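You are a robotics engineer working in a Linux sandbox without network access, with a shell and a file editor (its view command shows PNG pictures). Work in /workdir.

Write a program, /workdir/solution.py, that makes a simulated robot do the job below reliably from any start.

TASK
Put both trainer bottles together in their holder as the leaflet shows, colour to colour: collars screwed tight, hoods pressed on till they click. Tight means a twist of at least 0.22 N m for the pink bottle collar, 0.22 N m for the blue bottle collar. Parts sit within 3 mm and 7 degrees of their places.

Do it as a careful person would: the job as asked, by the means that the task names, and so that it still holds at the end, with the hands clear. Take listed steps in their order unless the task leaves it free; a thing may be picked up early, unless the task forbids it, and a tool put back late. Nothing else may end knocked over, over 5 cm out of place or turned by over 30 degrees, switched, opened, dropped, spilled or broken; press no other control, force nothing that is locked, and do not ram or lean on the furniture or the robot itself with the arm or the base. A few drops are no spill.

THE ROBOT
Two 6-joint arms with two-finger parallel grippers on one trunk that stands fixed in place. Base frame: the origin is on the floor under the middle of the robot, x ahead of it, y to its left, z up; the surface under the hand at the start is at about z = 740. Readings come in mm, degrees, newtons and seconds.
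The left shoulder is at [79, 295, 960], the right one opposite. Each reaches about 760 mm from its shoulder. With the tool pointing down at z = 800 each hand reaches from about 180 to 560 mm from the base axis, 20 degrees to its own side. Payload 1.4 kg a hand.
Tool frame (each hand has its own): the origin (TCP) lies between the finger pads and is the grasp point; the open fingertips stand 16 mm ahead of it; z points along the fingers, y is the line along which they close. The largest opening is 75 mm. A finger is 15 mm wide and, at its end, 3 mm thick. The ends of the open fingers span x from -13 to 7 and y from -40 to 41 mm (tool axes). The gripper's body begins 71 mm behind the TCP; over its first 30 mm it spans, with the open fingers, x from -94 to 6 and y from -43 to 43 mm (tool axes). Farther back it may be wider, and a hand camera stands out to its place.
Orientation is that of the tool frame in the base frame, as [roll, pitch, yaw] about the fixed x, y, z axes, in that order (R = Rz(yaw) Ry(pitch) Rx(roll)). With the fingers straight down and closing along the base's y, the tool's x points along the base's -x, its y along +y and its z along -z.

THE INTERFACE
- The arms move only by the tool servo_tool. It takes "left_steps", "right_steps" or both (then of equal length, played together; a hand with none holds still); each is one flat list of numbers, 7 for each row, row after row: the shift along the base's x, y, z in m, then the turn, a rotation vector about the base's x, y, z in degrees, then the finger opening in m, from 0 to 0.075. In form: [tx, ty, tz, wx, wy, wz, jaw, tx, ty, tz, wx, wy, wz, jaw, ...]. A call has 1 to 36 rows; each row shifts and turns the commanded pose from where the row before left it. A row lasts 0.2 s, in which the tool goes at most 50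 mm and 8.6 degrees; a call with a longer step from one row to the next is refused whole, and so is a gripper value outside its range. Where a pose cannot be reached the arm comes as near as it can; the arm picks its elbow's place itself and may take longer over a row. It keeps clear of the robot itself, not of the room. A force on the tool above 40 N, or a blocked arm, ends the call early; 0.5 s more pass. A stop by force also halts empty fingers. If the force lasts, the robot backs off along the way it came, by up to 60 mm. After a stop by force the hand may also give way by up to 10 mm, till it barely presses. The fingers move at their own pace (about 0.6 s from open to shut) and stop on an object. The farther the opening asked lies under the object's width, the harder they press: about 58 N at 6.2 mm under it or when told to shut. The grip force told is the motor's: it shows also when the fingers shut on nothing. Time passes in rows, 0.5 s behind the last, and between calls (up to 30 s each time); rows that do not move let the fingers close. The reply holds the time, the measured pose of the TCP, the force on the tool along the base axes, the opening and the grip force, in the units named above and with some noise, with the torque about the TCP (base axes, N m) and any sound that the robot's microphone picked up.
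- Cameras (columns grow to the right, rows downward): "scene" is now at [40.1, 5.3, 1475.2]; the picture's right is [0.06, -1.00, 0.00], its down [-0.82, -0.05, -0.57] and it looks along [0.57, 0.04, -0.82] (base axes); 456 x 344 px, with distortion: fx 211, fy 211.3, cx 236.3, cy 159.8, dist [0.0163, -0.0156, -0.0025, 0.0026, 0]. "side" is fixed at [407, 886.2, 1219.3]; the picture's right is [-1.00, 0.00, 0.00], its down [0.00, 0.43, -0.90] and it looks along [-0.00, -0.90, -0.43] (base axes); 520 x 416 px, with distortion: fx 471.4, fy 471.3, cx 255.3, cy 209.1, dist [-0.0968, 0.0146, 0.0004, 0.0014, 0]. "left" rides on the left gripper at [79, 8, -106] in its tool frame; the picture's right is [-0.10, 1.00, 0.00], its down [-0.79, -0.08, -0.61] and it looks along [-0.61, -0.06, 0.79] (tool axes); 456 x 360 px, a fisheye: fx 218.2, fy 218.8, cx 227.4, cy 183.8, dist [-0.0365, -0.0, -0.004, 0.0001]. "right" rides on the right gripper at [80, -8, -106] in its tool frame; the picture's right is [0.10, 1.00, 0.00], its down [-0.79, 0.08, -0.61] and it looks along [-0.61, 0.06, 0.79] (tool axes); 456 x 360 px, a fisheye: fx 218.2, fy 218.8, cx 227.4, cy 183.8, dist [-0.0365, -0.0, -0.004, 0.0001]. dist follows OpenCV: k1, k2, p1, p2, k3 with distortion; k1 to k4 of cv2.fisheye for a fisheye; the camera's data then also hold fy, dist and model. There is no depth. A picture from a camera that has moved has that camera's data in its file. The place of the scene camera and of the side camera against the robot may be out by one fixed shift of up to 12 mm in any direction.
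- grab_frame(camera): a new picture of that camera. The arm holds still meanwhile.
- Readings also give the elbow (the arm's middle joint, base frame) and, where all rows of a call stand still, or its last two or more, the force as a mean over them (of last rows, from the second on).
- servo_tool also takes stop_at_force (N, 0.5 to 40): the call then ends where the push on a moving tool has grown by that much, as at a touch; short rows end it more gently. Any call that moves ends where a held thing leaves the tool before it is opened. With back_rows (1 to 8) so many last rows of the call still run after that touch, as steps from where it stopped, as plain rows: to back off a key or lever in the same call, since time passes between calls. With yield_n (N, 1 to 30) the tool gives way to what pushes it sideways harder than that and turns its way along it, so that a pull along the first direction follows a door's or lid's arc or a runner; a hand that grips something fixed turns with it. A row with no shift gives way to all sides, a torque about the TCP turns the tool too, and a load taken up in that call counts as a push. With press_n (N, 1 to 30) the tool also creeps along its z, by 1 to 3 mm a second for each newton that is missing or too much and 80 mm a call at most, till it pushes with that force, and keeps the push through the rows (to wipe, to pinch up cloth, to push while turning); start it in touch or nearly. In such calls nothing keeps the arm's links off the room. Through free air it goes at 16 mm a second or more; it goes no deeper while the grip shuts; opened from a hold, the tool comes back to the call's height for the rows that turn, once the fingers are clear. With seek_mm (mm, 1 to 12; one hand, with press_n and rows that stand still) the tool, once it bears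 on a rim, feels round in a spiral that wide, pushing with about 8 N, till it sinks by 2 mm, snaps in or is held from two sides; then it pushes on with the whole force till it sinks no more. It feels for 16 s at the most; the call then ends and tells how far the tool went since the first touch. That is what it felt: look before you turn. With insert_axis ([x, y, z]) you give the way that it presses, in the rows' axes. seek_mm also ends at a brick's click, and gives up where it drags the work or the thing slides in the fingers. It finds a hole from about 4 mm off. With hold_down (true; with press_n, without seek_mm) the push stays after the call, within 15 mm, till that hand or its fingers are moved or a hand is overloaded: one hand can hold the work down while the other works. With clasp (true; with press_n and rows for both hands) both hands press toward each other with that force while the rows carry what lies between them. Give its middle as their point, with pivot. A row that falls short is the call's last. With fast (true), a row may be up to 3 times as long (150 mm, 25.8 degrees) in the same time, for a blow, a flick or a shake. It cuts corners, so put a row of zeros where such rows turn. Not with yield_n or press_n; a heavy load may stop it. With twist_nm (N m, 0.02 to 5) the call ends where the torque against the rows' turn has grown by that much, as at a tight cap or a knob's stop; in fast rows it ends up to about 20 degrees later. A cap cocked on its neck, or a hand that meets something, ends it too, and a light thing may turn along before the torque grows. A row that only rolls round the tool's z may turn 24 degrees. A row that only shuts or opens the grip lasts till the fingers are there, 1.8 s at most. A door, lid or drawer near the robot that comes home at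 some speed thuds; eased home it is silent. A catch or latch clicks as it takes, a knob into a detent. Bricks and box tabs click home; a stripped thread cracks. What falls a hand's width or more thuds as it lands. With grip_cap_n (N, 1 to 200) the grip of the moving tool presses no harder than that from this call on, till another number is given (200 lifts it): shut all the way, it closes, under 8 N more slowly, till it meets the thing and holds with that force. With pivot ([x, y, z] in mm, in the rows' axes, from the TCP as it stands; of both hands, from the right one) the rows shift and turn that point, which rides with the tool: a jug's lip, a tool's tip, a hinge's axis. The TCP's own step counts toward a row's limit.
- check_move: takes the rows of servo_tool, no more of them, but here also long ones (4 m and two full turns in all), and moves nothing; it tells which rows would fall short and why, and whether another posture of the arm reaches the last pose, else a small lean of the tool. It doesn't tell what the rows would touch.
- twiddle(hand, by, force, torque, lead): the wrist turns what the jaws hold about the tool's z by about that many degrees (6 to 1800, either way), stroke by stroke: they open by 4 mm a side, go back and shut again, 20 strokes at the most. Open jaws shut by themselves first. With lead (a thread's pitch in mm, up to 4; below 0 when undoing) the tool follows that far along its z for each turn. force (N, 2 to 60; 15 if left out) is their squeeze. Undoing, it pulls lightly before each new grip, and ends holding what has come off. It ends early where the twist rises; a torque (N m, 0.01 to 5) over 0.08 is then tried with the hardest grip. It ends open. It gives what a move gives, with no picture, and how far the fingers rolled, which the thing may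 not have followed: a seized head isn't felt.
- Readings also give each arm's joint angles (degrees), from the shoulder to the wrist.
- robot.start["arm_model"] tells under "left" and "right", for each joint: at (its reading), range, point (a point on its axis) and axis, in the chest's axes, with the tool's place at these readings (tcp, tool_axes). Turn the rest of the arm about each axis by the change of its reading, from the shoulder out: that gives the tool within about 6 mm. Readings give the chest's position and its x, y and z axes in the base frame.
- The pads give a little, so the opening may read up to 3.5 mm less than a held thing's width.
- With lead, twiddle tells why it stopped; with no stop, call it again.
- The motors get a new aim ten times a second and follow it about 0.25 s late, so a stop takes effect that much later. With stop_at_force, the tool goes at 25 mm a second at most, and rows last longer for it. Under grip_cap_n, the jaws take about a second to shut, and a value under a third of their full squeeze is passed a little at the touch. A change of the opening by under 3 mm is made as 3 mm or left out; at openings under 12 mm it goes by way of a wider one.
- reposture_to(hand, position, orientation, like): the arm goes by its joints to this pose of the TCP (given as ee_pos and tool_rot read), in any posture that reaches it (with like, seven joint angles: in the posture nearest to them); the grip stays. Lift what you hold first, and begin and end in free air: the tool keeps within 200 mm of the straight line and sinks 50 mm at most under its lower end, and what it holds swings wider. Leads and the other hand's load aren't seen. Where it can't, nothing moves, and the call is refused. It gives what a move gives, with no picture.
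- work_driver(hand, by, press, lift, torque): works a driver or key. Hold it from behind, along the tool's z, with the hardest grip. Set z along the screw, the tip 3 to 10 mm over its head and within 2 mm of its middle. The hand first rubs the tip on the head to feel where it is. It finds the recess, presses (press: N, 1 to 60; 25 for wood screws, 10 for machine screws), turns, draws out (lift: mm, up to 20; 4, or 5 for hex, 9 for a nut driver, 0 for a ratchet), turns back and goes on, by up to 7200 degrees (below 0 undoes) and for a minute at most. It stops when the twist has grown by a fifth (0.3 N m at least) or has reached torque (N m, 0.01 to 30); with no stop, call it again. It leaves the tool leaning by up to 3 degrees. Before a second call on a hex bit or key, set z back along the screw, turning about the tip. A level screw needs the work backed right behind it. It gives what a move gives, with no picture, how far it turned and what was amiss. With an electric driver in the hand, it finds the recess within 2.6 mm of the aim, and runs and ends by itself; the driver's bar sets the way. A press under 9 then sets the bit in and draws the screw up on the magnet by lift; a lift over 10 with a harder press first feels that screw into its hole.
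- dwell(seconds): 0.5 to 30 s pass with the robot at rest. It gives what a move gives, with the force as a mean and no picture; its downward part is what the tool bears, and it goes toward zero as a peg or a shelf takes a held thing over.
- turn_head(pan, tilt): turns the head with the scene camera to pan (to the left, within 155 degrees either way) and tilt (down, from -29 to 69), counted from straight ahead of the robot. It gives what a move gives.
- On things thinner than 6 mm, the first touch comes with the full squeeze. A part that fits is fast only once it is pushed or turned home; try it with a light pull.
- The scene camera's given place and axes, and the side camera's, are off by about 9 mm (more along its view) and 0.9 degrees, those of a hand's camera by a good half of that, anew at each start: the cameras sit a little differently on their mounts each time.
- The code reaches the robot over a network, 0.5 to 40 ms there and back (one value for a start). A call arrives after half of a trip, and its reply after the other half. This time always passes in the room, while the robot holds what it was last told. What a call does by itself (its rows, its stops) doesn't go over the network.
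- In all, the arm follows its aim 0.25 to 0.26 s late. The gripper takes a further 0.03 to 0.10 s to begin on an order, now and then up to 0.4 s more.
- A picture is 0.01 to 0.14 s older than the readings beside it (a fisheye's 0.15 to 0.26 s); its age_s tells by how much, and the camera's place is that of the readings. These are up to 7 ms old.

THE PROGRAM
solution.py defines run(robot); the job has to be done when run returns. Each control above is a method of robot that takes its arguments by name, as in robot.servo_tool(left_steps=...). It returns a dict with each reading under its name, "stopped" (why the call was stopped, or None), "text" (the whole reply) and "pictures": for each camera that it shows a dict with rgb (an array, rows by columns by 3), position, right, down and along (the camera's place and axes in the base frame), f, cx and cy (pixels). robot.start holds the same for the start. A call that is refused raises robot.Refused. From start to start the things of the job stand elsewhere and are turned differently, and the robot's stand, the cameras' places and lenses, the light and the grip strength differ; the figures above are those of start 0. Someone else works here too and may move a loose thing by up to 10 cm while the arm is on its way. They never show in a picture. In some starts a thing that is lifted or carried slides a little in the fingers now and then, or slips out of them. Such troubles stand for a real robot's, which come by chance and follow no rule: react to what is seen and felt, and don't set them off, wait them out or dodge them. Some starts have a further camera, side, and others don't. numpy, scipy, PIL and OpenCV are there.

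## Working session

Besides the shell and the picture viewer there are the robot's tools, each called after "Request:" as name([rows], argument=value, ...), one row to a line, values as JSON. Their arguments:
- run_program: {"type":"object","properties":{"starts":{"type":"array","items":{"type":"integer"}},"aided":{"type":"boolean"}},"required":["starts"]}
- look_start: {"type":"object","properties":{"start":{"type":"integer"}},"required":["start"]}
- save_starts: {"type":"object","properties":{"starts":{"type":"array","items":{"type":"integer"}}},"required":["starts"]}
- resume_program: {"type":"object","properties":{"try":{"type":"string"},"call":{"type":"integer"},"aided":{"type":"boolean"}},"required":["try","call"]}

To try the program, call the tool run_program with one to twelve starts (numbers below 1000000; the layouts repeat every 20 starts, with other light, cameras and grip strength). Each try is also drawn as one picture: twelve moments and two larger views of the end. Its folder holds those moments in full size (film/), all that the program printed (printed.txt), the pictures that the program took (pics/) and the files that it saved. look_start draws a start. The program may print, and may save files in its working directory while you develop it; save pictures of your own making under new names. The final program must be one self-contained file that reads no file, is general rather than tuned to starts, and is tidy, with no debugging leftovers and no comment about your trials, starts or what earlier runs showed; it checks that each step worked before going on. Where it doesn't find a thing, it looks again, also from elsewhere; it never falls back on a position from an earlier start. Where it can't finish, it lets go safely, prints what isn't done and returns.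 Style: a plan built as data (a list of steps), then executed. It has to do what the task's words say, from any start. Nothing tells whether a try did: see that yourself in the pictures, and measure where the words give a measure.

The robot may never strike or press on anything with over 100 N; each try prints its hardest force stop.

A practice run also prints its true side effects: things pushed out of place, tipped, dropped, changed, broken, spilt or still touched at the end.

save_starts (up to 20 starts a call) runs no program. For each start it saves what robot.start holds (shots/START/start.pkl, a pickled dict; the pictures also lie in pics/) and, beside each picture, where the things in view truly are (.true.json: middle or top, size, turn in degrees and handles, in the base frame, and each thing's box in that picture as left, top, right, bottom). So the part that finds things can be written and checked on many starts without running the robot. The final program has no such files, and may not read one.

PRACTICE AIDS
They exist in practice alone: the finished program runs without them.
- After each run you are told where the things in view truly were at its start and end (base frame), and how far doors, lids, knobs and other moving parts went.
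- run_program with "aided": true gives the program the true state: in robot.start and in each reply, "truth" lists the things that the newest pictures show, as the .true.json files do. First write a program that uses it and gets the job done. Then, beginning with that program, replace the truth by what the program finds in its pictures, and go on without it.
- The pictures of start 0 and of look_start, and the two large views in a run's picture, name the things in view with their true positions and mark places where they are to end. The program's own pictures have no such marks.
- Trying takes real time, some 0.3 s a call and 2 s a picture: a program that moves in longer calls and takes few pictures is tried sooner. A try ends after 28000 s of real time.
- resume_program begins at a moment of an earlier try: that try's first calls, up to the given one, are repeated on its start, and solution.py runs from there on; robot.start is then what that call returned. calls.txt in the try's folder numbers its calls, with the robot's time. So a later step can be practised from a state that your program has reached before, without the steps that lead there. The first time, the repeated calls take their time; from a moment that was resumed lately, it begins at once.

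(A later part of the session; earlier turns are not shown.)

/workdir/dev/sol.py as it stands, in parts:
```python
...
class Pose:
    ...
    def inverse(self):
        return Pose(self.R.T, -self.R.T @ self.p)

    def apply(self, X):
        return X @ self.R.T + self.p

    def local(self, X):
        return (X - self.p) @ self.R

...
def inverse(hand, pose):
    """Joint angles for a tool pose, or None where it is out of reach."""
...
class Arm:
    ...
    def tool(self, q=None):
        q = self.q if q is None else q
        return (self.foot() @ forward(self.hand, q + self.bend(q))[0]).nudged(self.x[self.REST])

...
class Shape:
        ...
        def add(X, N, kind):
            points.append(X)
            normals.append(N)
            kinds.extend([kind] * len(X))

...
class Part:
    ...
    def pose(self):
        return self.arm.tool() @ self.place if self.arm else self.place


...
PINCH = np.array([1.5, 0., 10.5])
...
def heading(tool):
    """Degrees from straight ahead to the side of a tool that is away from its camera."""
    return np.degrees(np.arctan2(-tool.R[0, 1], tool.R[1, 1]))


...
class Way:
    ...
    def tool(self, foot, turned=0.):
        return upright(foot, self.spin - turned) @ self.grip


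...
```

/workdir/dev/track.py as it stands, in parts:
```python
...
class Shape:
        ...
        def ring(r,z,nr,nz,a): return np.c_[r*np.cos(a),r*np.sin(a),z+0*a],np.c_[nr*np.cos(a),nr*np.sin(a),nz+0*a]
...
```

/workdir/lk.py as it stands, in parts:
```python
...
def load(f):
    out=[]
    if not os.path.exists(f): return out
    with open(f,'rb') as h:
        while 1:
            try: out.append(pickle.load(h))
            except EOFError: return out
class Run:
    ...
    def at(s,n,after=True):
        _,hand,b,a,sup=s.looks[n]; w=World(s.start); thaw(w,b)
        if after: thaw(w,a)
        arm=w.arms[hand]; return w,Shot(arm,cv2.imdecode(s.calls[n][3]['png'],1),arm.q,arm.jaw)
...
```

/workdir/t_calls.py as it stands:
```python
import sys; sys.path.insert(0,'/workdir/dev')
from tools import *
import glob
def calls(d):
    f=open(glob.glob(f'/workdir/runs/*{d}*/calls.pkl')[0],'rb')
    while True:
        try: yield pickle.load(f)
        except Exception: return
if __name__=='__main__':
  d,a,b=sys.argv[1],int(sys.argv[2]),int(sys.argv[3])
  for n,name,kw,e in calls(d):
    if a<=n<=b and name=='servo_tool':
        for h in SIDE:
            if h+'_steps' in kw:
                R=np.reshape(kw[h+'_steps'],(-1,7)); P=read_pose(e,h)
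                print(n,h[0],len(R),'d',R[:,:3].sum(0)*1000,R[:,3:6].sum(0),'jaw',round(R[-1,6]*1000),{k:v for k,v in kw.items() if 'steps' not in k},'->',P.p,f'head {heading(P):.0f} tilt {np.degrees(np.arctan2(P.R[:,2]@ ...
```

```bash
cd /workdir && for s in 64 67 71; do echo == $s; grep -E "TEXT|FAIL|STOP|HEARD|=====" runs/013_start$s/out.txt | cut -c1-330 | head -14; done
```

```text
== 64
===== fit pink bottle call 18 t=16.4 cpu=7
===== fit blue bottle call 56 t=54.9 cpu=10
===== fit pink ring call 89 t=83.8 cpu=13
===== fit blue ring call 116 t=112.8 cpu=15
   TEXT 117 ["right hand out of reach, approached as far as the arm can: row 5 (row 5: the arm would meet the robot's body; short by 14.0 mm and 6.0 degrees)"]
  FAIL fit blue ring the right arm did not get through: None
   TEXT 119 ["right hand out of reach, approached as far as the arm can: row 3 (row 3: the arm would meet the robot's body; short by 5.0 mm and 1.0 degrees)"]
   TEXT 121 ["right hand out of reach, approached as far as the arm can: row 1 (row 1: the arm would meet the robot's body; short by 30.0 mm and 7.0 degrees)"]
   TEXT 123 ["right hand out of reach, approached as far as the arm can: row 1 (row 1: the arm would meet the robot's body; short by 34.0 mm and 8.0 degrees)"]
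   TEXT 125 ["right hand out of reach, approached as far as the arm can: row 1 (row 1: the arm would meet the robot's body; short by 31.0 mm and 7.0 degrees)"]
   TEXT 127 ["right hand out of reach, approached as far as the arm can: row 1 (row 1: the arm would meet the robot's body; short by 29.0 mm and 7.0 degrees)"]
== 67
===== fit pink bottle call 18 t=16.7 cpu=9
===== fit blue bottle call 56 t=58.0 cpu=12
===== fit pink ring call 83 t=86.0 cpu=15
   TEXT 84 ["left hand out of reach, approached as far as the arm can: row 6 (row 6: the arm would meet the robot's body; short by 4.0 mm and 0.0 degrees)"]
  FAIL fit pink ring the left arm did not get through: None
   TEXT 85 ["left hand out of reach, approached as far as the arm can: row 1 (row 1: the arm would meet the robot's body; short by 23.0 mm and 1.0 degrees)"]
   TEXT 86 ["left hand out of reach, approached as far as the arm can: row 1 (row 1: the arm would meet the robot's body; short by 44.0 mm and 3.0 degrees)"]
   TEXT 87 ["left hand out of reach, approached as far as the arm can: row 1 (row 1: the arm would meet the robot's body; short by 40.0 mm and 2.0 degrees)"]
   TEXT 88 ["left hand out of reach, approached as far as the arm can: row 1 (row 1: the arm would meet the robot's body; short by 42.0 mm and 3.0 degrees)"]
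   TEXT 89 ["left hand out of reach, approached as far as the arm can: row 1 (row 1: the arm would meet the robot's body; short by 44.0 mm and 3.0 degrees)"]
== 71
===== fit pink bottle call 18 t=16.3 cpu=6
   TEXT 30 ["right hand out of reach, approached as far as the arm can: row 11 (row 11: the arm would meet the robot's body; short by 5.0 mm and 3.0 degrees)"]
  FAIL fit pink bottle the right arm did not get through: None
   TEXT 36 ['right hand out of reach, approached as far as the arm can: row 2 (row 2: joint 4 at its end (1 is at the shoulder); short by 9.0 mm and 6.0 degrees)']
   TEXT 38 ['right hand out of reach, approached as far as the arm can: row 1 (row 1: joint 4 at its end (1 is at the shoulder); short by 37.0 mm and 5.0 degrees)']
   STOP 39 stopped in row 3 (left hand): the force on the tool changed by as much as was asked; the commanded pose now lies on the row's line, as far along as the tool got
   TEXT 39 ["stopped in row 3 (left hand): the force on the tool changed by as much as was asked; the commanded pose now lies on the row's line, as far along as the tool got"]
```

```bash
cd /workdir && python3 t_calls.py 013_start60 83 90 | cut -c1-300; python3 t_calls.py 013_start60 110 117| cut -c1-300; echo; python3 t_calls.py 013_start64 105 120| cut -c1-300; echo; python3 t_calls.py 013_start67 76 86| cut -c1-300; echo; python3 t_calls.py 013_start71 18 40| cut -c1-300; cat lk.py
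```

```text
84 l 18 d [177.2 303.1  66. ] [ 6.8 14.5 49.2] jaw 69 {} -> [562.4 398.  890.4] head 4 tilt 21 q [12. 48. 57. 54.  3.  7.] F [-5.3, -1.0, -1.4] T [-0.03, -0.02, 0.0] w 68.6 0.1 
86 l 3 d [ -2.1   1.1 -37.9] [-0.   0.2 -0.3] jaw 69 {} -> [558.4 398.5 853.9] head 4 tilt 20 q [12. 49. 64. 47.  4.  7.] F [-0.6, -0.1, 0.8] T [0.01, 0.03, -0.02] w 68.6 0.0 
88 l 5 d [ -0.4   0.6 -38.1] [ 0.  -0.1 -0. ] jaw 69 {'stop_at_force': 10} -> [558.4 400.5 823.1] head 4 tilt 20 q [12. 50. 68. 41.  4.  7.] F [-1.6, -0.9, 0.6] T [0.04, -0.01, -0.03] w 68.6 0.2 stopped in row 5 (left hand): the force on the tool changed by as much as was asked; the commanded pose n
90 l 6 d [ 0.2  0.1 66.1] [-0.1  0.2 -0.2] jaw 69 {} -> [558.8 399.8 884.9] head 4 tilt 20 q [12. 48. 58. 54.  3.  7.] F [0.2, -0.2, -2.9] T [0.04, 0.01, 0.03] w 68.6 0.1 
111 l 14 d [221.1 209.6 -81.7] [ -2.6  -1.8 -40.1] jaw 69 {} -> [558.1 400.4 889.2] head 5 tilt 20 q [12. 48. 58. 54.  3.  6.] F [-0.2, -0.3, -0.1] T [0.04, 0.05, 0.01] w 68.6 0.0 
113 l 3 d [ -1.3  -0.3 -36.7] [ 0.   0.  -0.4] jaw 69 {} -> [556.9 400.3 852.6] head 5 tilt 20 q [12. 48. 65. 46.  3.  6.] F [0.2, -0.3, 1.5] T [0.0, 0.04, -0.02] w 68.6 0.0 
115 l 5 d [ -0.2   0.2 -37.8] [-0.   0.  -0.2] jaw 69 {'stop_at_force': 10} -> [557.4 399.8 822.6] head 5 tilt 20 q [12. 50. 69. 41.  4.  7.] F [-1.9, 0.1, 0.9] T [-0.04, 0.0, -0.03] w 68.6 0.2 stopped in row 5 (left hand): the force on the tool changed by as much as was asked; the commanded pose no
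117 l 6 d [ 1.9 -0.8 66.6] [ 0.   0.  -0.2] jaw 69 {} -> [559.2 399.1 885.3] head 4 tilt 20 q [12. 48. 58. 54.  4.  7.] F [-0.2, 0.4, -1.9] T [0.0, -0.05, -0.01] w 68.6 0.1 

107 l 2 d [-0.2  0.5 -8.4] [0.1 0.1 0.1] jaw 0 {} -> [234.   38.7 877.8] head -38 tilt -0 q [-53.  22. 102.  56.   2. -15.] F [0.4, -0.3, 1.2] T [0.05, 0.01, 0.02] w 51.7 10.9 
110 l 7 d [  0.3   0.2 -21.6] [0.2 0.1 0.2] jaw 0 {'stop_at_force': 6} -> [234.2  38.6 856. ] head -38 tilt -1 q [-53.  24. 104.  52.   2. -15.] F [0.4, -0.5, 1.0] T [0.03, 0.02, -0.01] w 51.7 10.9 
113 l 3 d [0. 0. 0.] [0. 0. 0.] jaw 69 {} -> [234.1  38.5 855.6] head -38 tilt -1 q [-53.  24. 104.  52.   2. -15.] F [-1.2, 2.0, 0.3] T [0.0, 0.01, -0.02] w 68.6 0.1 
114 l 4 d [ 0.5  1.1 33.5] [ 0.1 -0.1 -0.1] jaw 69 {} -> [235.6  39.5 886.2] head -38 tilt -1 q [-53.  22. 100.  58.   2. -15.] F [-1.4, 0.4, -0.3] T [0.0, 0.0, 0.01] w 68.6 0.0 
117 r 25 d [ 255.  -253.4  -29.8] [  2.    8.7 -59.5] jaw 69 {} -> [142.  -93.7 924.6] head 70 tilt 35 q [ 80. -32. 145.  35.  16.   1.] F [0.9, 1.5, 0.3] T [0.04, 0.0, -0.03] w 70.7 0.0 
118 l 12 d [105.9 291.4  81.4] [-0.4 -5.5 38.4] jaw 69 {} -> [342.2 330.8 968.4] head 0 tilt 5 q [ 6.  7. 99. 69.  0.  6.] F [-0.2, -1.5, -0.5] T [0.01, 0.01, -0.01] w 68.6 0.0 
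119 r 26 d [-67.3 -42.6  80.8] [-4.9  1.4  4.8] jaw 69 {} -> [ 75.9 -48.1 933.6] head 90 tilt 36 q [101. -24. 140.  32.  22.  -2.] F [0.5, -2.4, -1.4] T [-0.08, 0.03, 0.01] w 70.7 0.0 
120 l 6 d [60. 20.  5.] [-0. -0.  0.] jaw 69 {} -> [400.1 350.4 974.6] head 0 tilt 5 q [ 8. 21. 80. 74.  0.  7.] F [-2.0, -1.1, 0.0] T [0.03, -0.04, 0.02] w 68.6 0.0 

77 r 7 d [ -0.5  -0.2 -23. ] [-0.2 -0.2 -0.1] jaw 0 {'stop_at_force': 6} -> [261.1  58.5 840.4] head 60 tilt 11 q [61. 35. 90. 44.  0.  1.] F [0.5, 0.8, 1.6] T [0.02, 0.03, -0.02] w 49.9 15.5 
80 r 3 d [0. 0. 0.] [0. 0. 0.] jaw 70 {} -> [261.   58.4 840.3] head 60 tilt 11 q [61. 35. 90. 44.  0.  1.] F [0.1, 2.3, 0.3] T [-0.04, 0.04, 0.01] w 69.8 0.0 
81 r 6 d [ 0.1 -2.3 69.1] [ 0.1  0.  -0. ] jaw 70 {} -> [261.7  56.4 906.3] head 60 tilt 11 q [61. 31. 81. 57.  0.  1.] F [0.8, -0.4, -1.7] T [0.03, 0.03, -0.01] w 69.8 0.1 
84 l 18 d [278.2 219.1 -41.1] [-1.   2.2  9.3] jaw 69 {} -> [143.1 269.  948.2] head -4 tilt 16 q [-34. -45. 139.  76. -14. -28.] F [0.4, 0.2, 1.3] T [-0.07, 0.01, -0.03] w 69.1 0.1 
85 l 17 d [-54.2 -54.4  82.7] [ 1.3  5.  -7.8] jaw 69 {} -> [126.2 262.2 951.9] head -5 tilt 16 q [-45. -46. 138.  81. -16. -38.] F [-0.2, -0.4, -1.6] T [-0.04, 0.0, -0.02] w 69.1 0.1 
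86 l 28 d [60. 20.  5.] [-0.  -1.   1.1] jaw 69 {} -> [126.2 262.2 952. ] head -5 tilt 16 q [-45. -46. 138.  81. -16. -38.] F [0.1, -0.6, -1.1] T [-0.02, -0.03, 0.02] w 69.1 0.0 

19 l 14 d [187.2 -81.9 -70. ] [ -1.5   8.5 -73.3] jaw 70 {} -> [516.7 108.6 891.6] head -28 tilt 13 q [-24.  54.  45.  68.  -2.   5.] F [-2.2, 1.5, -0.4] T [0.0, -0.06, 0.06] w 70.0 0.2 
21 l 3 d [  0.1   1.1 -32.6] [0.  0.1 0. ] jaw 70 {} -> [516.  110.3 856.2] head -28 tilt 12 q [-24.  54.  52.  61.  -1.   5.] F [4.0, -2.4, 0.0] T [-0.02, 0.02, 0.02] w 70.0 0.1 
23 l 4 d [  1.   -0.6 -29.7] [-0.  -0.2  0.1] jaw 70 {'stop_at_force': 10} -> [518.  108.9 828.8] head -28 tilt 12 q [-24.  56.  56.  56.  -1.   5.] F [1.4, -0.7, 1.4] T [0.01, 0.02, 0.0] w 70.0 0.1 
25 l 2 d [-0.7  0.1 -1.9] [-0.  -0.1 -0.1] jaw 70 {'stop_at_force': 8} -> [516.5 108.7 825. ] head -28 tilt 12 q [-24.  55.  58.  55.  -1.   5.] F [4.1, -1.8, 0.0] T [0.0, 0.01, 0.0] w 70.0 0.0 
26 l 2 d [0.6 0.2 1.5] [-0.  -0.1 -0.1] jaw 70 {'stop_at_force': 8} -> [517.1 108.8 825.7] head -28 tilt 12 q [-24.  55.  58.  55.  -1.   5.] F [-0.7, -0.6, -1.8] T [0.0, 0.03, 0.03] w 70.0 0.0 
27 l 3 d [0. 0. 0.] [0. 0. 0.] jaw 0 {'grip_cap_n': 20} -> [518.4 108.3 829.1] head -28 tilt 13 q [-24.  55.  58.  54.  -1.   5.] F [3.9, -2.6, 4.8] T [0.02, 0.06, -0.01] w 51.1 16.1 
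28 l 6 d [-0.7  0.3 64.3] [0.2 0.4 0.2] jaw 0 {} -> [518.5 109.8 892.7] head -28 tilt 13 q [-23.  55.  44.  69.  -1.   5.] F [-5.4, 2.4, -2.7] T [0.0, -0.03, 0.0] w 51.1 16.4 
30 r 15 d [-71.6 -71.3 -88. ] [  3.1 -12.   68.7] jaw 75 {} -> [ 265.3 -250.8  891.7] head 11 tilt 23 q [ 11. -24. 144.  36.  -2.   2.] F [1.1, 1.6, 0.8] T [-0.04, 0.02, -0.02] w 75.0 0.1 
32 r 11 d [ 81.6 -68.7  98. ] [ -3.5  24.1 -23.8] jaw 75 {} -> [ 348.4 -317.8  989.4] head -14 tilt 1 q [-4. 13. 88. 79.  3. 10.] F [-2.7, 0.2, -1.9] T [0.04, -0.06, 0.02] w 75.0 0.1 
34 r 7 d [ 60. -20.   5.] [ 0. -0. -0.] jaw 75 {} -> [ 406.4 -340.7  992.8] head -13 tilt 1 q [-6. 27. 68. 84.  3.  6.] F [-3.0, 0.9, -0.8] T [-0.04, -0.01, -0.05] w 75.0 0.0 
36 r 10 d [-100.  -30.   -5.] [ 0. -0. -0.] jaw 75 {} -> [ 407.3 -337.2  998.5] head -18 tilt 0 q [-6. 28. 65. 87.  3. 12.] F [-3.6, 0.9, -1.9] T [0.02, -0.04, 0.02] w 75.0 0.1 
38 r 10 d [40. 50.  0.] [ 0. -0. -0.] jaw 75 {} -> [ 410.  -336.8  998.2] head -18 tilt 1 q [-6. 29. 64. 87.  3. 12.] F [-4.0, -0.3, -2.1] T [-0.01, -0.09, 0.01] w 75.0 0.0 
39 l 15 d [ -0.8  -1.1 -61. ] [-0.3 -0.1  0.4] jaw 0 {'stop_at_force': 6} -> [517.7 110.  883.9] head -28 tilt 12 q [-23.  55.  46.  67.  -1.   5.] F [6.0, -1.9, -0.6] T [-0.01, 0.02, 0.01] w 51.1 15.9 stopped in row 3 (left hand): the force on the tool changed by as much as was asked; the commanded
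40 l 3 d [0. 0. 0.] [0. 0. 0.] jaw 70 {} -> [517.7 109.7 885. ] head -28 tilt 12 q [-24.  55.  45.  68.  -1.   5.] F [-2.9, 0.8, -0.2] T [0.02, -0.02, -0.03] w 70.1 0.1 
import sys,pickle; sys.path.insert(0,'/workdir/dev')
from tools import *
import re
src=open('/workdir/dev/hooks.py').read()
exec(src[:src.index('class Dev')])
def load(f):
    out=[]
    if not os.path.exists(f): return out
    with open(f,'rb') as h:
        while 1:
            try: out.append(pickle.load(h))
            except EOFError: return out
class Run:
    def __init__(s,d):
        s.d=d; s.calls={c[0]:c for c in load(d+'/calls.pkl')}; s.looks={l[0]:l for l in load(d+'/looks.pkl')}
        n=int(re.search(r'start(\d+)',d).group(1))
        s.start=pickle.load(open(d+'/start.pkl','rb')) if os.path.exists(d+'/start.pkl') else pickle.load(open(f'/workdir/shots/{n}/start.pkl','rb'))
    def at(s,n,after=True):
        _,hand,b,a,sup=s.looks[n]; w=World(s.start); thaw(w,b)
        if after: thaw(w,a)
        arm=w.arms[hand]; return w,Shot(arm,cv2.imdecode(s.calls[n][3]['png'],1),arm.q,arm.jaw)
if __name__=='__main__':
    ims=[];runs={}
    for a in sys.argv[1:]:
        d,n=a.split(':'); r=runs.get(d) or runs.setdefault(d,Run('/workdir/runs/'+d)); raw=n.endswith('r'); n=int(n.rstrip('r')); w,s=r.at(n)
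        im=np.ascontiguousarray(cv2.resize(s.rgb[:,:,::-1],None,fx=2,fy=2,interpolation=cv2.INTER_CUBIC)[::-1,::-1] if raw else overlay(w,s,2)); cv2.putText(im,a,(5,20),0,.7,(0,0,255),2); ims.append(im)
    grid(ims,2)
```

```bash
cd /workdir && python3 lk.py 013_start60:87 013_start60:89 013_start60:89r 013_start60:116r && python3 - <<'EOF'
import sys; sys.path.insert(0,'/workdir')
from lk import *
r=Run('/workdir/runs/013_start60')
for n in (85,87,89,116):
    w,s=r.at(n); ring=w.parts['pink','ring']; t=w.arms['left'].tool(); print(n,t.p,'pinch',t.apply(PINCH),'ring',ring.pose.p,np.degrees(ring.pose.yaw),heading(t),ring.pose.local(t.apply(PINCH)))
EOF
```

```text
85 [560.  397.8 892.8] pinch [562.3 397.9 882.5] ring [558.3 399.6 802.8] 90.92693153771317 1.0833284683009285 [-2.3 -3.7 79.7]
87 [556.  397.6 856.1] pinch [558.2 397.6 845.7] ring [557.9 399.7 802.8] 90.97978459370628 1.0904885341048765 [-2.3 -0.2 42.9]
89 [555.6 399.5 825. ] pinch [557.8 399.6 814.7] ring [558.3 399.7 802.7] 91.24538442384373 1.1790949739842793 [-0.2  0.5 11.9]
116 [554.7 399.5 824.3] pinch [556.9 399.5 813.9] ring [559.  398.7 802.5] 91.10732881279421 1.3337122093406728 [ 0.8  2.1 11.5]
```

View /workdir/v/a.png

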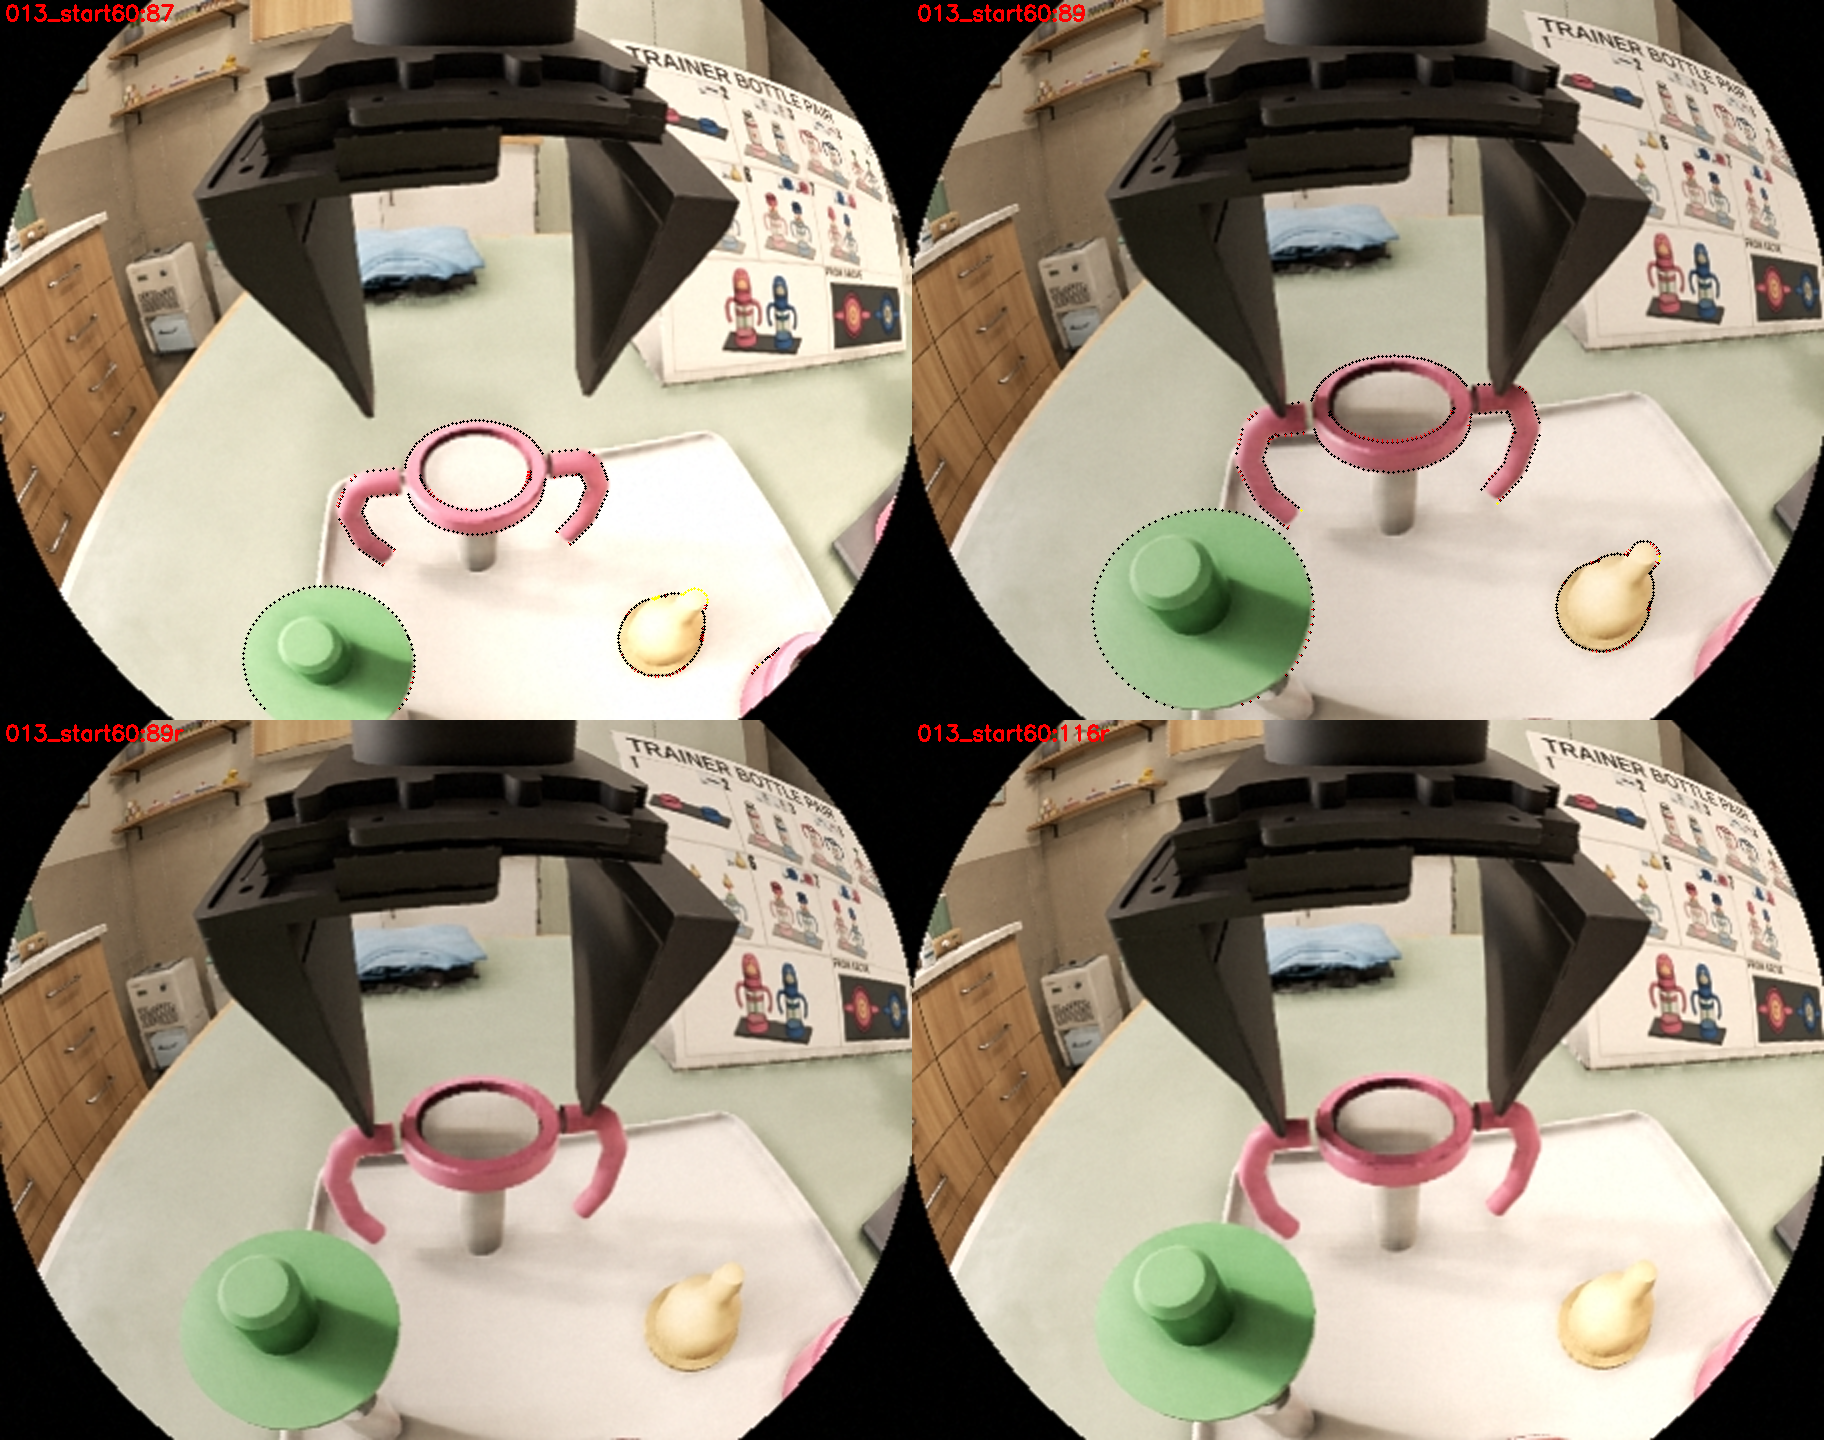

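```bash
cd /workdir && ls runs | tr '\n' ' '; python3 - <<'EOF'
import sys,glob,pickle; sys.path.insert(0,'/workdir')
from lk import *
for d in sorted(glob.glob('/workdir/runs/00[6-9]*')+glob.glob('/workdir/runs/01[013]*')):
    if not os.path.exists(d+'/looks.pkl'): continue
    L=load(d+'/looks.pkl'); seen=set()
    for n,hand,b,a,sup in L:
        for c in ('pink','blue'):
            pl,h,f,_=a['parts'].get((c,'ring'),(None,None,0,0))
            if h and c not in seen:
                seen.add(c); g=Pose(*pl).inverse(); print(d[-11:],n,c,h,'heading in ring frame',round(heading(g)),'tilt',round(np.degrees(np.arccos(-g.R[2,2]))),'pinch',g.apply(PINCH),'jaw',a['q'][h][1])
EOF
```

```text
002_start1 003_start1 004_start1 004_start9 005_start1 006_start1 006_start10 006_start15 006_start2 006_start4 007_start20 007_start23 007_start25 007_start26 007_start27 007_start28 007_start31 007_start32 007_start33 007_start36 007_start37 007_start38 008_start42 008_start44 008_start47 008_start50 008_start53 008_start56 009_start44 010_start44 011_start44 012_start44 013_start60 013_start61 013_start62 013_start63 013_start64 013_start65 013_start66 013_start67 013_start68 013_start69 013_start70 013_start71 /006_start1 105 pink left heading in ring frame -10 tilt 20 pinch [ 1.9 -0.2  2.2] jaw 51.6
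/006_start1 149 blue right heading in ring frame -150 tilt 30 pinch [-2.9 -1.7  2.3] jaw 51.1
008_start42 99 pink left heading in ring frame -160 tilt 38 pinch [-0.1 -0.3  2.5] jaw 51.2
008_start42 136 blue right heading in ring frame -51 tilt 30 pinch [-0.2  0.2  1.2] jaw 50.8
008_start44 103 pink left heading in ring frame -20 tilt 10 pinch [ 1.6 -0.6  2.4] jaw 51.2
008_start44 140 blue right heading in ring frame -160 tilt 20 pinch [-0.6 -0.1  2.9] jaw 51.2
008_start50 92 pink left heading in ring frame 0 tilt 20 pinch [0.8 0.  2.7] jaw 50.8
008_start50 119 blue right heading in ring frame -20 tilt 20 pinch [ 0.6 -0.3  2.6] jaw 51.3
008_start56 134 pink left heading in ring frame -30 tilt 20 pinch [ 0.7 -0.1  2.9] jaw 51.0
008_start56 167 blue right heading in ring frame -160 tilt 37 pinch [-0.3 -0.1  2.7] jaw 51.4
013_start62 101 pink left heading in ring frame -116 tilt 39 pinch [-0.4 -0.8  3.2] jaw 51.1
013_start62 134 blue right heading in ring frame -67 tilt 30 pinch [-0.1 -0.1  5.3] jaw 50.8
013_start63 199 pink left heading in ring frame -67 tilt 11 pinch [ 0.7 -1.5  1. ] jaw 51.4
013_start64 98 pink left heading in ring frame -40 tilt 1 pinch [0.4 0.  1.4] jaw 51.7
013_start65 87 pink left heading in ring frame -100 tilt 30 pinch [-0.1 -0.6  3.5] jaw 52.1
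013_start66 89 pink left heading in ring frame -80 tilt 20 pinch [ 0.7 -3.9  4. ] jaw 51.0
013_start68 93 pink left heading in ring frame -50 tilt 38 pinch [ 0.5 -0.3  2.8] jaw 51.0
013_start68 150 blue right heading in ring frame -100 tilt 3 pinch [-1.2 -3.8 -0.9] jaw 51.2
013_start69 159 pink left heading in ring frame -75 tilt 21 pinch [ 0.5 -2.1 10.6] jaw 50.7
013_start69 195 blue right heading in ring frame -140 tilt 63 pinch [-0.3  0.4  2. ] jaw 51.9
```

```bash
cd /workdir && grep -vE "^  look|^      (pink|blue) |TEXT.*stopped in row|fingers|####" runs/013_start62/out.txt | cut -c1-250 | sed -n 1,190p
```

```text
===== fit pink bottle call 18 t=16.0 cpu=5
     T  we [547.5 -56.6 754. ] y102 t0 bo [548. -57. 804.] y149 t0
===== fit blue bottle call 52 t=51.0 cpu=8
   STOP 84 stopped in row 7 (right hand): the force on the tool changed by as much as was asked; the commanded pose now lies on the row's line, as far along as the tool got
     T  we [520.5  70.6 754. ] y102 t0 bo [520.  70. 804.] y-69 t0
===== fit pink ring call 90 t=82.8 cpu=10
     T  we [547.5 -56.6 754. ] y102 t0 bo [548. -57. 804.] y149 t0 ri [549. -57. 812.] y-77 t0
===== fit blue ring call 123 t=112.3 cpu=14
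   STOP 156 stopped in row 6 (right hand): the force on the tool changed by as much as was asked; the commanded pose now lies on the row's line, as far along as the tool got
     T  we [520.5  70.6 754. ] y102 t0 bo [520.  70. 804.] y-69 t0 ri [520.  70. 812.] y-78 t0
===== fit pink straw call 162 t=144.9 cpu=17
     T  we [547.5 -56.6 754. ] y102 t0 bo [548. -57. 804.] y149 t0 ri [549. -57. 812.] y-77 t0 st [548. -56. 824.] y-140 t0
===== fit blue straw call 201 t=177.1 cpu=20
     T  we [520.5  70.6 754. ] y102 t0 bo [520.  70. 804.] y-69 t0 ri [520.  71. 812.] y-78 t0 st [520.  71. 824.] y-50 t0
===== fit pink teat call 246 t=213.3 cpu=23
   STOP 279 stopped in row 4 (left hand): the force on the tool changed by as much as was asked; the commanded pose now lies on the row's line, as far along as the tool got
     T  we [547.5 -56.6 754. ] y102 t0 bo [548. -57. 804.] y149 t0 ri [548. -56. 812.] y-77 t0 st [548. -56. 824.] y-140 t0 te [547. -56. 881.] y-116 t0
===== fit blue teat call 285 t=243.4 cpu=27
     T  we [520.5  70.6 754. ] y102 t0 bo [520.  70. 804.] y-69 t0 ri [520.  71. 812.] y-78 t0 st [520.  70. 824.] y-51 t0 te [519.  70. 881.] y-61 t0
===== fit pink collar call 331 t=279.9 cpu=31
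   STOP 364 stopped in row 3 (right hand): the force on the tool changed by as much as was asked; the commanded pose now lies on the row's line, as far along as the tool got
   STOP 376 stopped in row 4 (right hand): the force on the tool changed by as much as was asked; the commanded pose now lies on the row's line, as far along as the tool got
   STOP 391 stopped in row 4 (right hand): the force on the tool changed by as much as was asked; the commanded pose now lies on the row's line, as far along as the tool got
   STOP 397 stopped in row 7 (right hand): the force on the tool changed by as much as was asked; the commanded pose now lies on the row's line, as far along as the tool got
     T  we [549.6 -56.3 754. ] y103 t0 bo [548. -56. 804.] y86 t0 ri [549. -56. 812.] y-137 t0 st [548. -55. 824.] y155 t0 te [548. -55. 881.] y180 t0 co [548. -56. 863.] y-175 t0
===== screw_down pink collar call 401 t=328.9 cpu=36
  handles -136.8
     T  we [549.6 -56.3 754. ] y103 t0 bo [548. -56. 804.] y86 t0 ri [549. -56. 812.] y-137 t0 co [548. -56. 863.] y-175 t0
  handles -20.4
     T  we [549.6 -56.3 754. ] y103 t0 bo [549. -56. 804.] y2 t0 ri [549. -56. 812.] y140 t0 co [549. -56. 863.] y45 t0
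  handles 88.2
     T  we [549.6 -56.3 754. ] y103 t0 bo [550. -56. 804.] y-49 t0 ri [550. -56. 812.] y89 t0 co [550. -56. 862.] y-95 t0
  handles -177.3
     T  we [549.6 -56.3 754. ] y103 t0 bo [549. -56. 804.] y-134 t0 ri [549. -56. 812.] y3 t0 co [549. -56. 862.] y124 t0
  FAIL screw_down pink collar the handles of the pink ring don't show
  RECOVER 444
===== screw_down pink collar call 465 t=418.6 cpu=43
  handles -38.9
     T  we [549.6 -56.3 754. ] y103 t0 bo [549. -57. 804.] y-176 t0 ri [549. -57. 812.] y-38 t0 co [549. -57. 861.] y-17 t0
  handles 52.7
     T  we [549.6 -56.3 754. ] y103 t0 bo [549. -56. 804.] y95 t0 ri [549. -56. 812.] y-127 t0 co [549. -56. 860.] y-157 t0
  handles 139.5
     T  we [549.6 -56.3 754. ] y103 t0 bo [549. -56. 804.] y3 t0 ri [550. -56. 812.] y140 t0 co [549. -56. 860.] y63 t0
  handles -131.4
     T  we [549.6 -56.3 754. ] y103 t0 bo [549. -56. 804.] y-89 t0 ri [549. -56. 812.] y49 t0 co [549. -56. 860.] y-77 t0
  handles -11.0
     T  we [549.6 -56.3 754. ] y103 t0 bo [549. -56. 804.] y-148 t0 ri [549. -56. 812.] y-11 t0 co [549. -56. 859.] y142 t0
  handles 74.7
     T  we [549.6 -56.3 754. ] y103 t0 bo [549. -56. 804.] y120 t0 ri [549. -55. 812.] y-103 t0 co [549. -56. 858.] y1 t0
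     T  we [549.6 -56.3 754. ] y103 t0 bo [549. -56. 804.] y120 t0 ri [549. -55. 812.] y-103 t0 st [549. -55. 824.] y-166 t0 te [549. -55. 881.] y-144 t0 co [549. -56. 858.] y1 t0
===== tighten pink collar call 516 t=501.7 cpu=47
  handles 74.6
     T  we [549.6 -56.3 754. ] y103 t0 bo [549. -56. 804.] y120 t0 ri [549. -55. 812.] y-103 t0 co [549. -56. 858.] y1 t0
  handles 36.0
     T  we [549.6 -56.3 754. ] y103 t0 bo [549. -56. 804.] y39 t0 ri [549. -56. 812.] y-144 t0 co [549. -56. 858.] y-139 t0
  handles -54.7
     T  we [549.6 -56.3 754. ] y103 t0 bo [549. -56. 804.] y-51 t0 ri [549. -55. 812.] y126 t0 co [549. -56. 858.] y94 t0
  handles -68.5
     T  we [549.6 -56.3 754. ] y103 t0 bo [548. -56. 804.] y-68 t0 ri [549. -55. 812.] y112 t0 co [548. -56. 858.] y60 t0
  handles -67.6
     T  we [549.6 -56.3 754. ] y103 t0 bo [549. -56. 804.] y-81 t0 ri [549. -55. 812.] y114 t0 co [549. -56. 857.] y40 t0
  handles -74.3
     T  we [549.6 -56.3 754. ] y103 t0 bo [549. -56. 804.] y-90 t0 ri [549. -56. 812.] y106 t0 co [549. -56. 857.] y19 t0
  handles -83.5
     T  we [549.6 -56.3 754. ] y103 t0 bo [549. -56. 804.] y-100 t0 ri [549. -56. 812.] y96 t0 co [549. -56. 857.] y3 t0
  wring left [(-0.02, -0.08), (-0.07, -0.04), (0.17, 0.06), (0.21, 0.16), (0.23, 0.18), (0.24, 0.17), (0.28, 0.21), (0.29, 0.22), (0.34, 0.27), (0.35, 0.33), (0.39, 0.37), (0.34, 0.33), (0.49, 0.41)] False
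  wring left [(0.03, 0.02), (-0.08, -0.07), (0.01, -0.19), (0.38, 0.26), (0.43, 0.36), (0.46, 0.4), (0.43, 0.44), (0.48, 0.42), (0.47, 0.44), (0.53, 0.5)] True
     T  we [549.6 -56.3 754. ] y103 t0 bo [550. -56. 804.] y-101 t0 ri [549. -56. 812.] y95 t0 st [549. -56. 824.] y-26 t0 te [549. -56. 881.] y-10 t0 co [550. -56. 857.] y-10 t0
===== align pink ring call 630 t=643.9 cpu=54
  handles -86.1
     T  we [549.6 -56.3 754. ] y103 t0 bo [550. -56. 804.] y-101 t0 ri [549. -56. 812.] y95 t0 co [550. -56. 857.] y-10 t0
  handles 134.8
     T  we [549.6 -56.3 754. ] y103 t0 bo [549. -56. 804.] y120 t0 ri [550. -56. 812.] y-44 t0 co [549. -56. 857.] y-150 t0
  handles 103.2
     T  we [549.6 -56.3 754. ] y103 t0 bo [549. -56. 804.] y88 t0 ri [549. -56. 812.] y-77 t0 co [549. -56. 857.] y177 t0
     T  we [549.6 -56.3 754. ] y103 t0 bo [549. -56. 804.] y88 t0 ri [549. -56. 812.] y-77 t0 st [549. -56. 824.] y163 t0 te [549. -56. 881.] y178 t0 co [549. -56. 857.] y177 t0
===== fit blue collar call 653 t=678.2 cpu=57
   STOP 678 stopped in row 3 (left hand): the force on the tool changed by as much as was asked; the commanded pose now lies on the row's line, as far along as the tool got
   STOP 693 stopped in row 7 (left hand): the force on the tool changed by as much as was asked; the commanded pose now lies on the row's line, as far along as the tool got
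     T  we [520.4  70.3 754. ] y103 t0 bo [522.  70. 804.] y-137 t0 ri [522.  70. 812.] y-146 t0 st [522.  70. 824.] y-119 t0 te [522.  70. 881.] y-129 t0 co [522.  70. 863.] y-141 t0
===== screw_down blue collar call 697 t=720.5 cpu=61
  handles -147.6
     T  we [520.4  70.3 754. ] y103 t0 bo [522.  70. 804.] y-137 t0 ri [522.  70. 812.] y-146 t0 co [522.  70. 863.] y-141 t0
  handles -149.1
     T  we [520.4  70.3 754. ] y103 t0 bo [521.  70. 804.] y-139 t0 ri [522.  70. 812.] y-148 t0 co [521.  70. 862.] y79 t0
  handles -152.0
     T  we [520.4  70.3 754. ] y103 t0 bo [521.  70. 804.] y-142 t0 ri [522.  70. 812.] y-151 t0 co [521.  70. 861.] y-61 t0
  handles 11.2
     T  we [520.4  70.3 754. ] y103 t0 bo [522.  70. 804.] y-159 t0 ri [522.  70. 812.] y-168 t0 co [522.  70. 860.] y159 t0
  handles 8.6
     T  we [520.4  70.3 754. ] y103 t0 bo [522.  70. 804.] y-161 t0 ri [522.  70. 812.] y-170 t0 co [522.  70. 859.] y20 t0
  handles 166.4
     T  we [520.4  70.3 754. ] y103 t0 bo [521.  70. 804.] y175 t0 ri [522.  70. 812.] y167 t0 co [521.  70. 858.] y-122 t0
  handles -80.7
     T  we [520.4  70.3 754. ] y103 t0 bo [522.  70. 804.] y107 t0 ri [521.  70. 812.] y100 t0 co [522.  70. 858.] y98 t0
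     T  we [520.4  70.3 754. ] y103 t0 bo [522.  70. 804.] y107 t0 ri [521.  70. 812.] y100 t0 st [522.  69. 824.] y126 t0 te [522.  70. 881.] y113 t0 co [522.  70. 858.] y98 t0
===== tighten blue collar call 754 t=818.9 cpu=68
  handles -80.6
     T  we [520.4  70.3 754. ] y103 t0 bo [522.  70. 804.] y107 t0 ri [521.  70. 812.] y100 t0 co [522.  70. 858.] y98 t0
  handles -98.3
     T  we [520.4  70.3 754. ] y103 t0 bo [522.  70. 804.] y89 t0 ri [522.  70. 812.] y83 t0 co [522.  70. 858.] y80 t0
  wring right [(0.03, 0.02), (0.14, 0.18), (0.33, 0.27), (0.41, 0.34), (0.48, 0.45)] True
     T  we [522.5  70.6 754. ] y102 t0 bo [522.  70. 804.] y89 t0 ri [521.  70. 812.] y83 t0 st [521.  70. 824.] y107 t0 te [522.  70. 881.] y93 t0 co [522.  70. 858.] y77 t0
===== align blue ring call 794 t=871.1 cpu=72
  handles -97.7
     T  we [522.5  70.6 754. ] y102 t0 bo [522.  70. 804.] y89 t0 ri [521.  70. 812.] y83 t0 co [522.  70. 858.] y77 t0
  handles 151.1
     T  we [522.5  70.6 754. ] y102 t0 bo [522.  70. 804.] y-22 t0 ri [523.  70. 812.] y-28 t0 co [522.  70. 857.] y-52 t0
  handles 108.7
     T  we [522.5  70.6 754. ] y102 t0 bo [522.  70. 804.] y-64 t0 ri [523.  70. 812.] y-70 t0 co [522.  70. 857.] y-101 t0
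  handles 103.6
     T  we [522.5  70.6 754. ] y102 t0 bo [522.  70. 804.] y-70 t0 ri [522.  69. 812.] y-75 t0 co [522.  70. 857.] y-107 t0
     T  we [522.5  70.6 754. ] y102 t0 bo [522.  70. 804.] y-70 t0 ri [522.  69. 812.] y-75 t0 st [523.  70. 824.] y-52 t0 te [523.  70. 881.] y-67 t0 co [522.  70. 857.] y-107 t0
===== fit pink hood call 831 t=915.5 cpu=76
   STOP 866 stopped in row 2 (left hand): the force on the tool changed by as much as was asked; the commanded pose now lies on the row's line, as far along as the tool got
     T  we [549.5 -56.6 754. ] y102 t0 bo [549. -57. 804.] y88 t0 ri [549. -56. 812.] y-77 t0 st [549. -57. 824.] y163 t0 te [549. -56. 881.] y178 t0 co [549. -57. 857.] y177 t0 ho [549. -57. 887.] y-134 t0
===== click pink hood call 878 t=951.7 cpu=80
  FAIL click pink hood the pink hood has not clicked
  RECOVER 903
===== click pink hood call 923 t=999.0 cpu=83
  FAIL click pink hood the pink hood has not clicked
  RECOVER 948
===== click pink hood call 968 t=1047.4 cpu=86
  FAIL click pink hood the pink hood has not clicked
  RECOVER 991
===== click pink hood call 1011 t=1093.6 cpu=89
  FAIL click pink hood the pink hood has not clicked
  RECOVER 1036
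  RECOVER 1056
  RECOVER 1076
  RECOVER 1096
  RECOVER 1116
  RECOVER 1136
  RECOVER 1156
  RECOVER 1176
```

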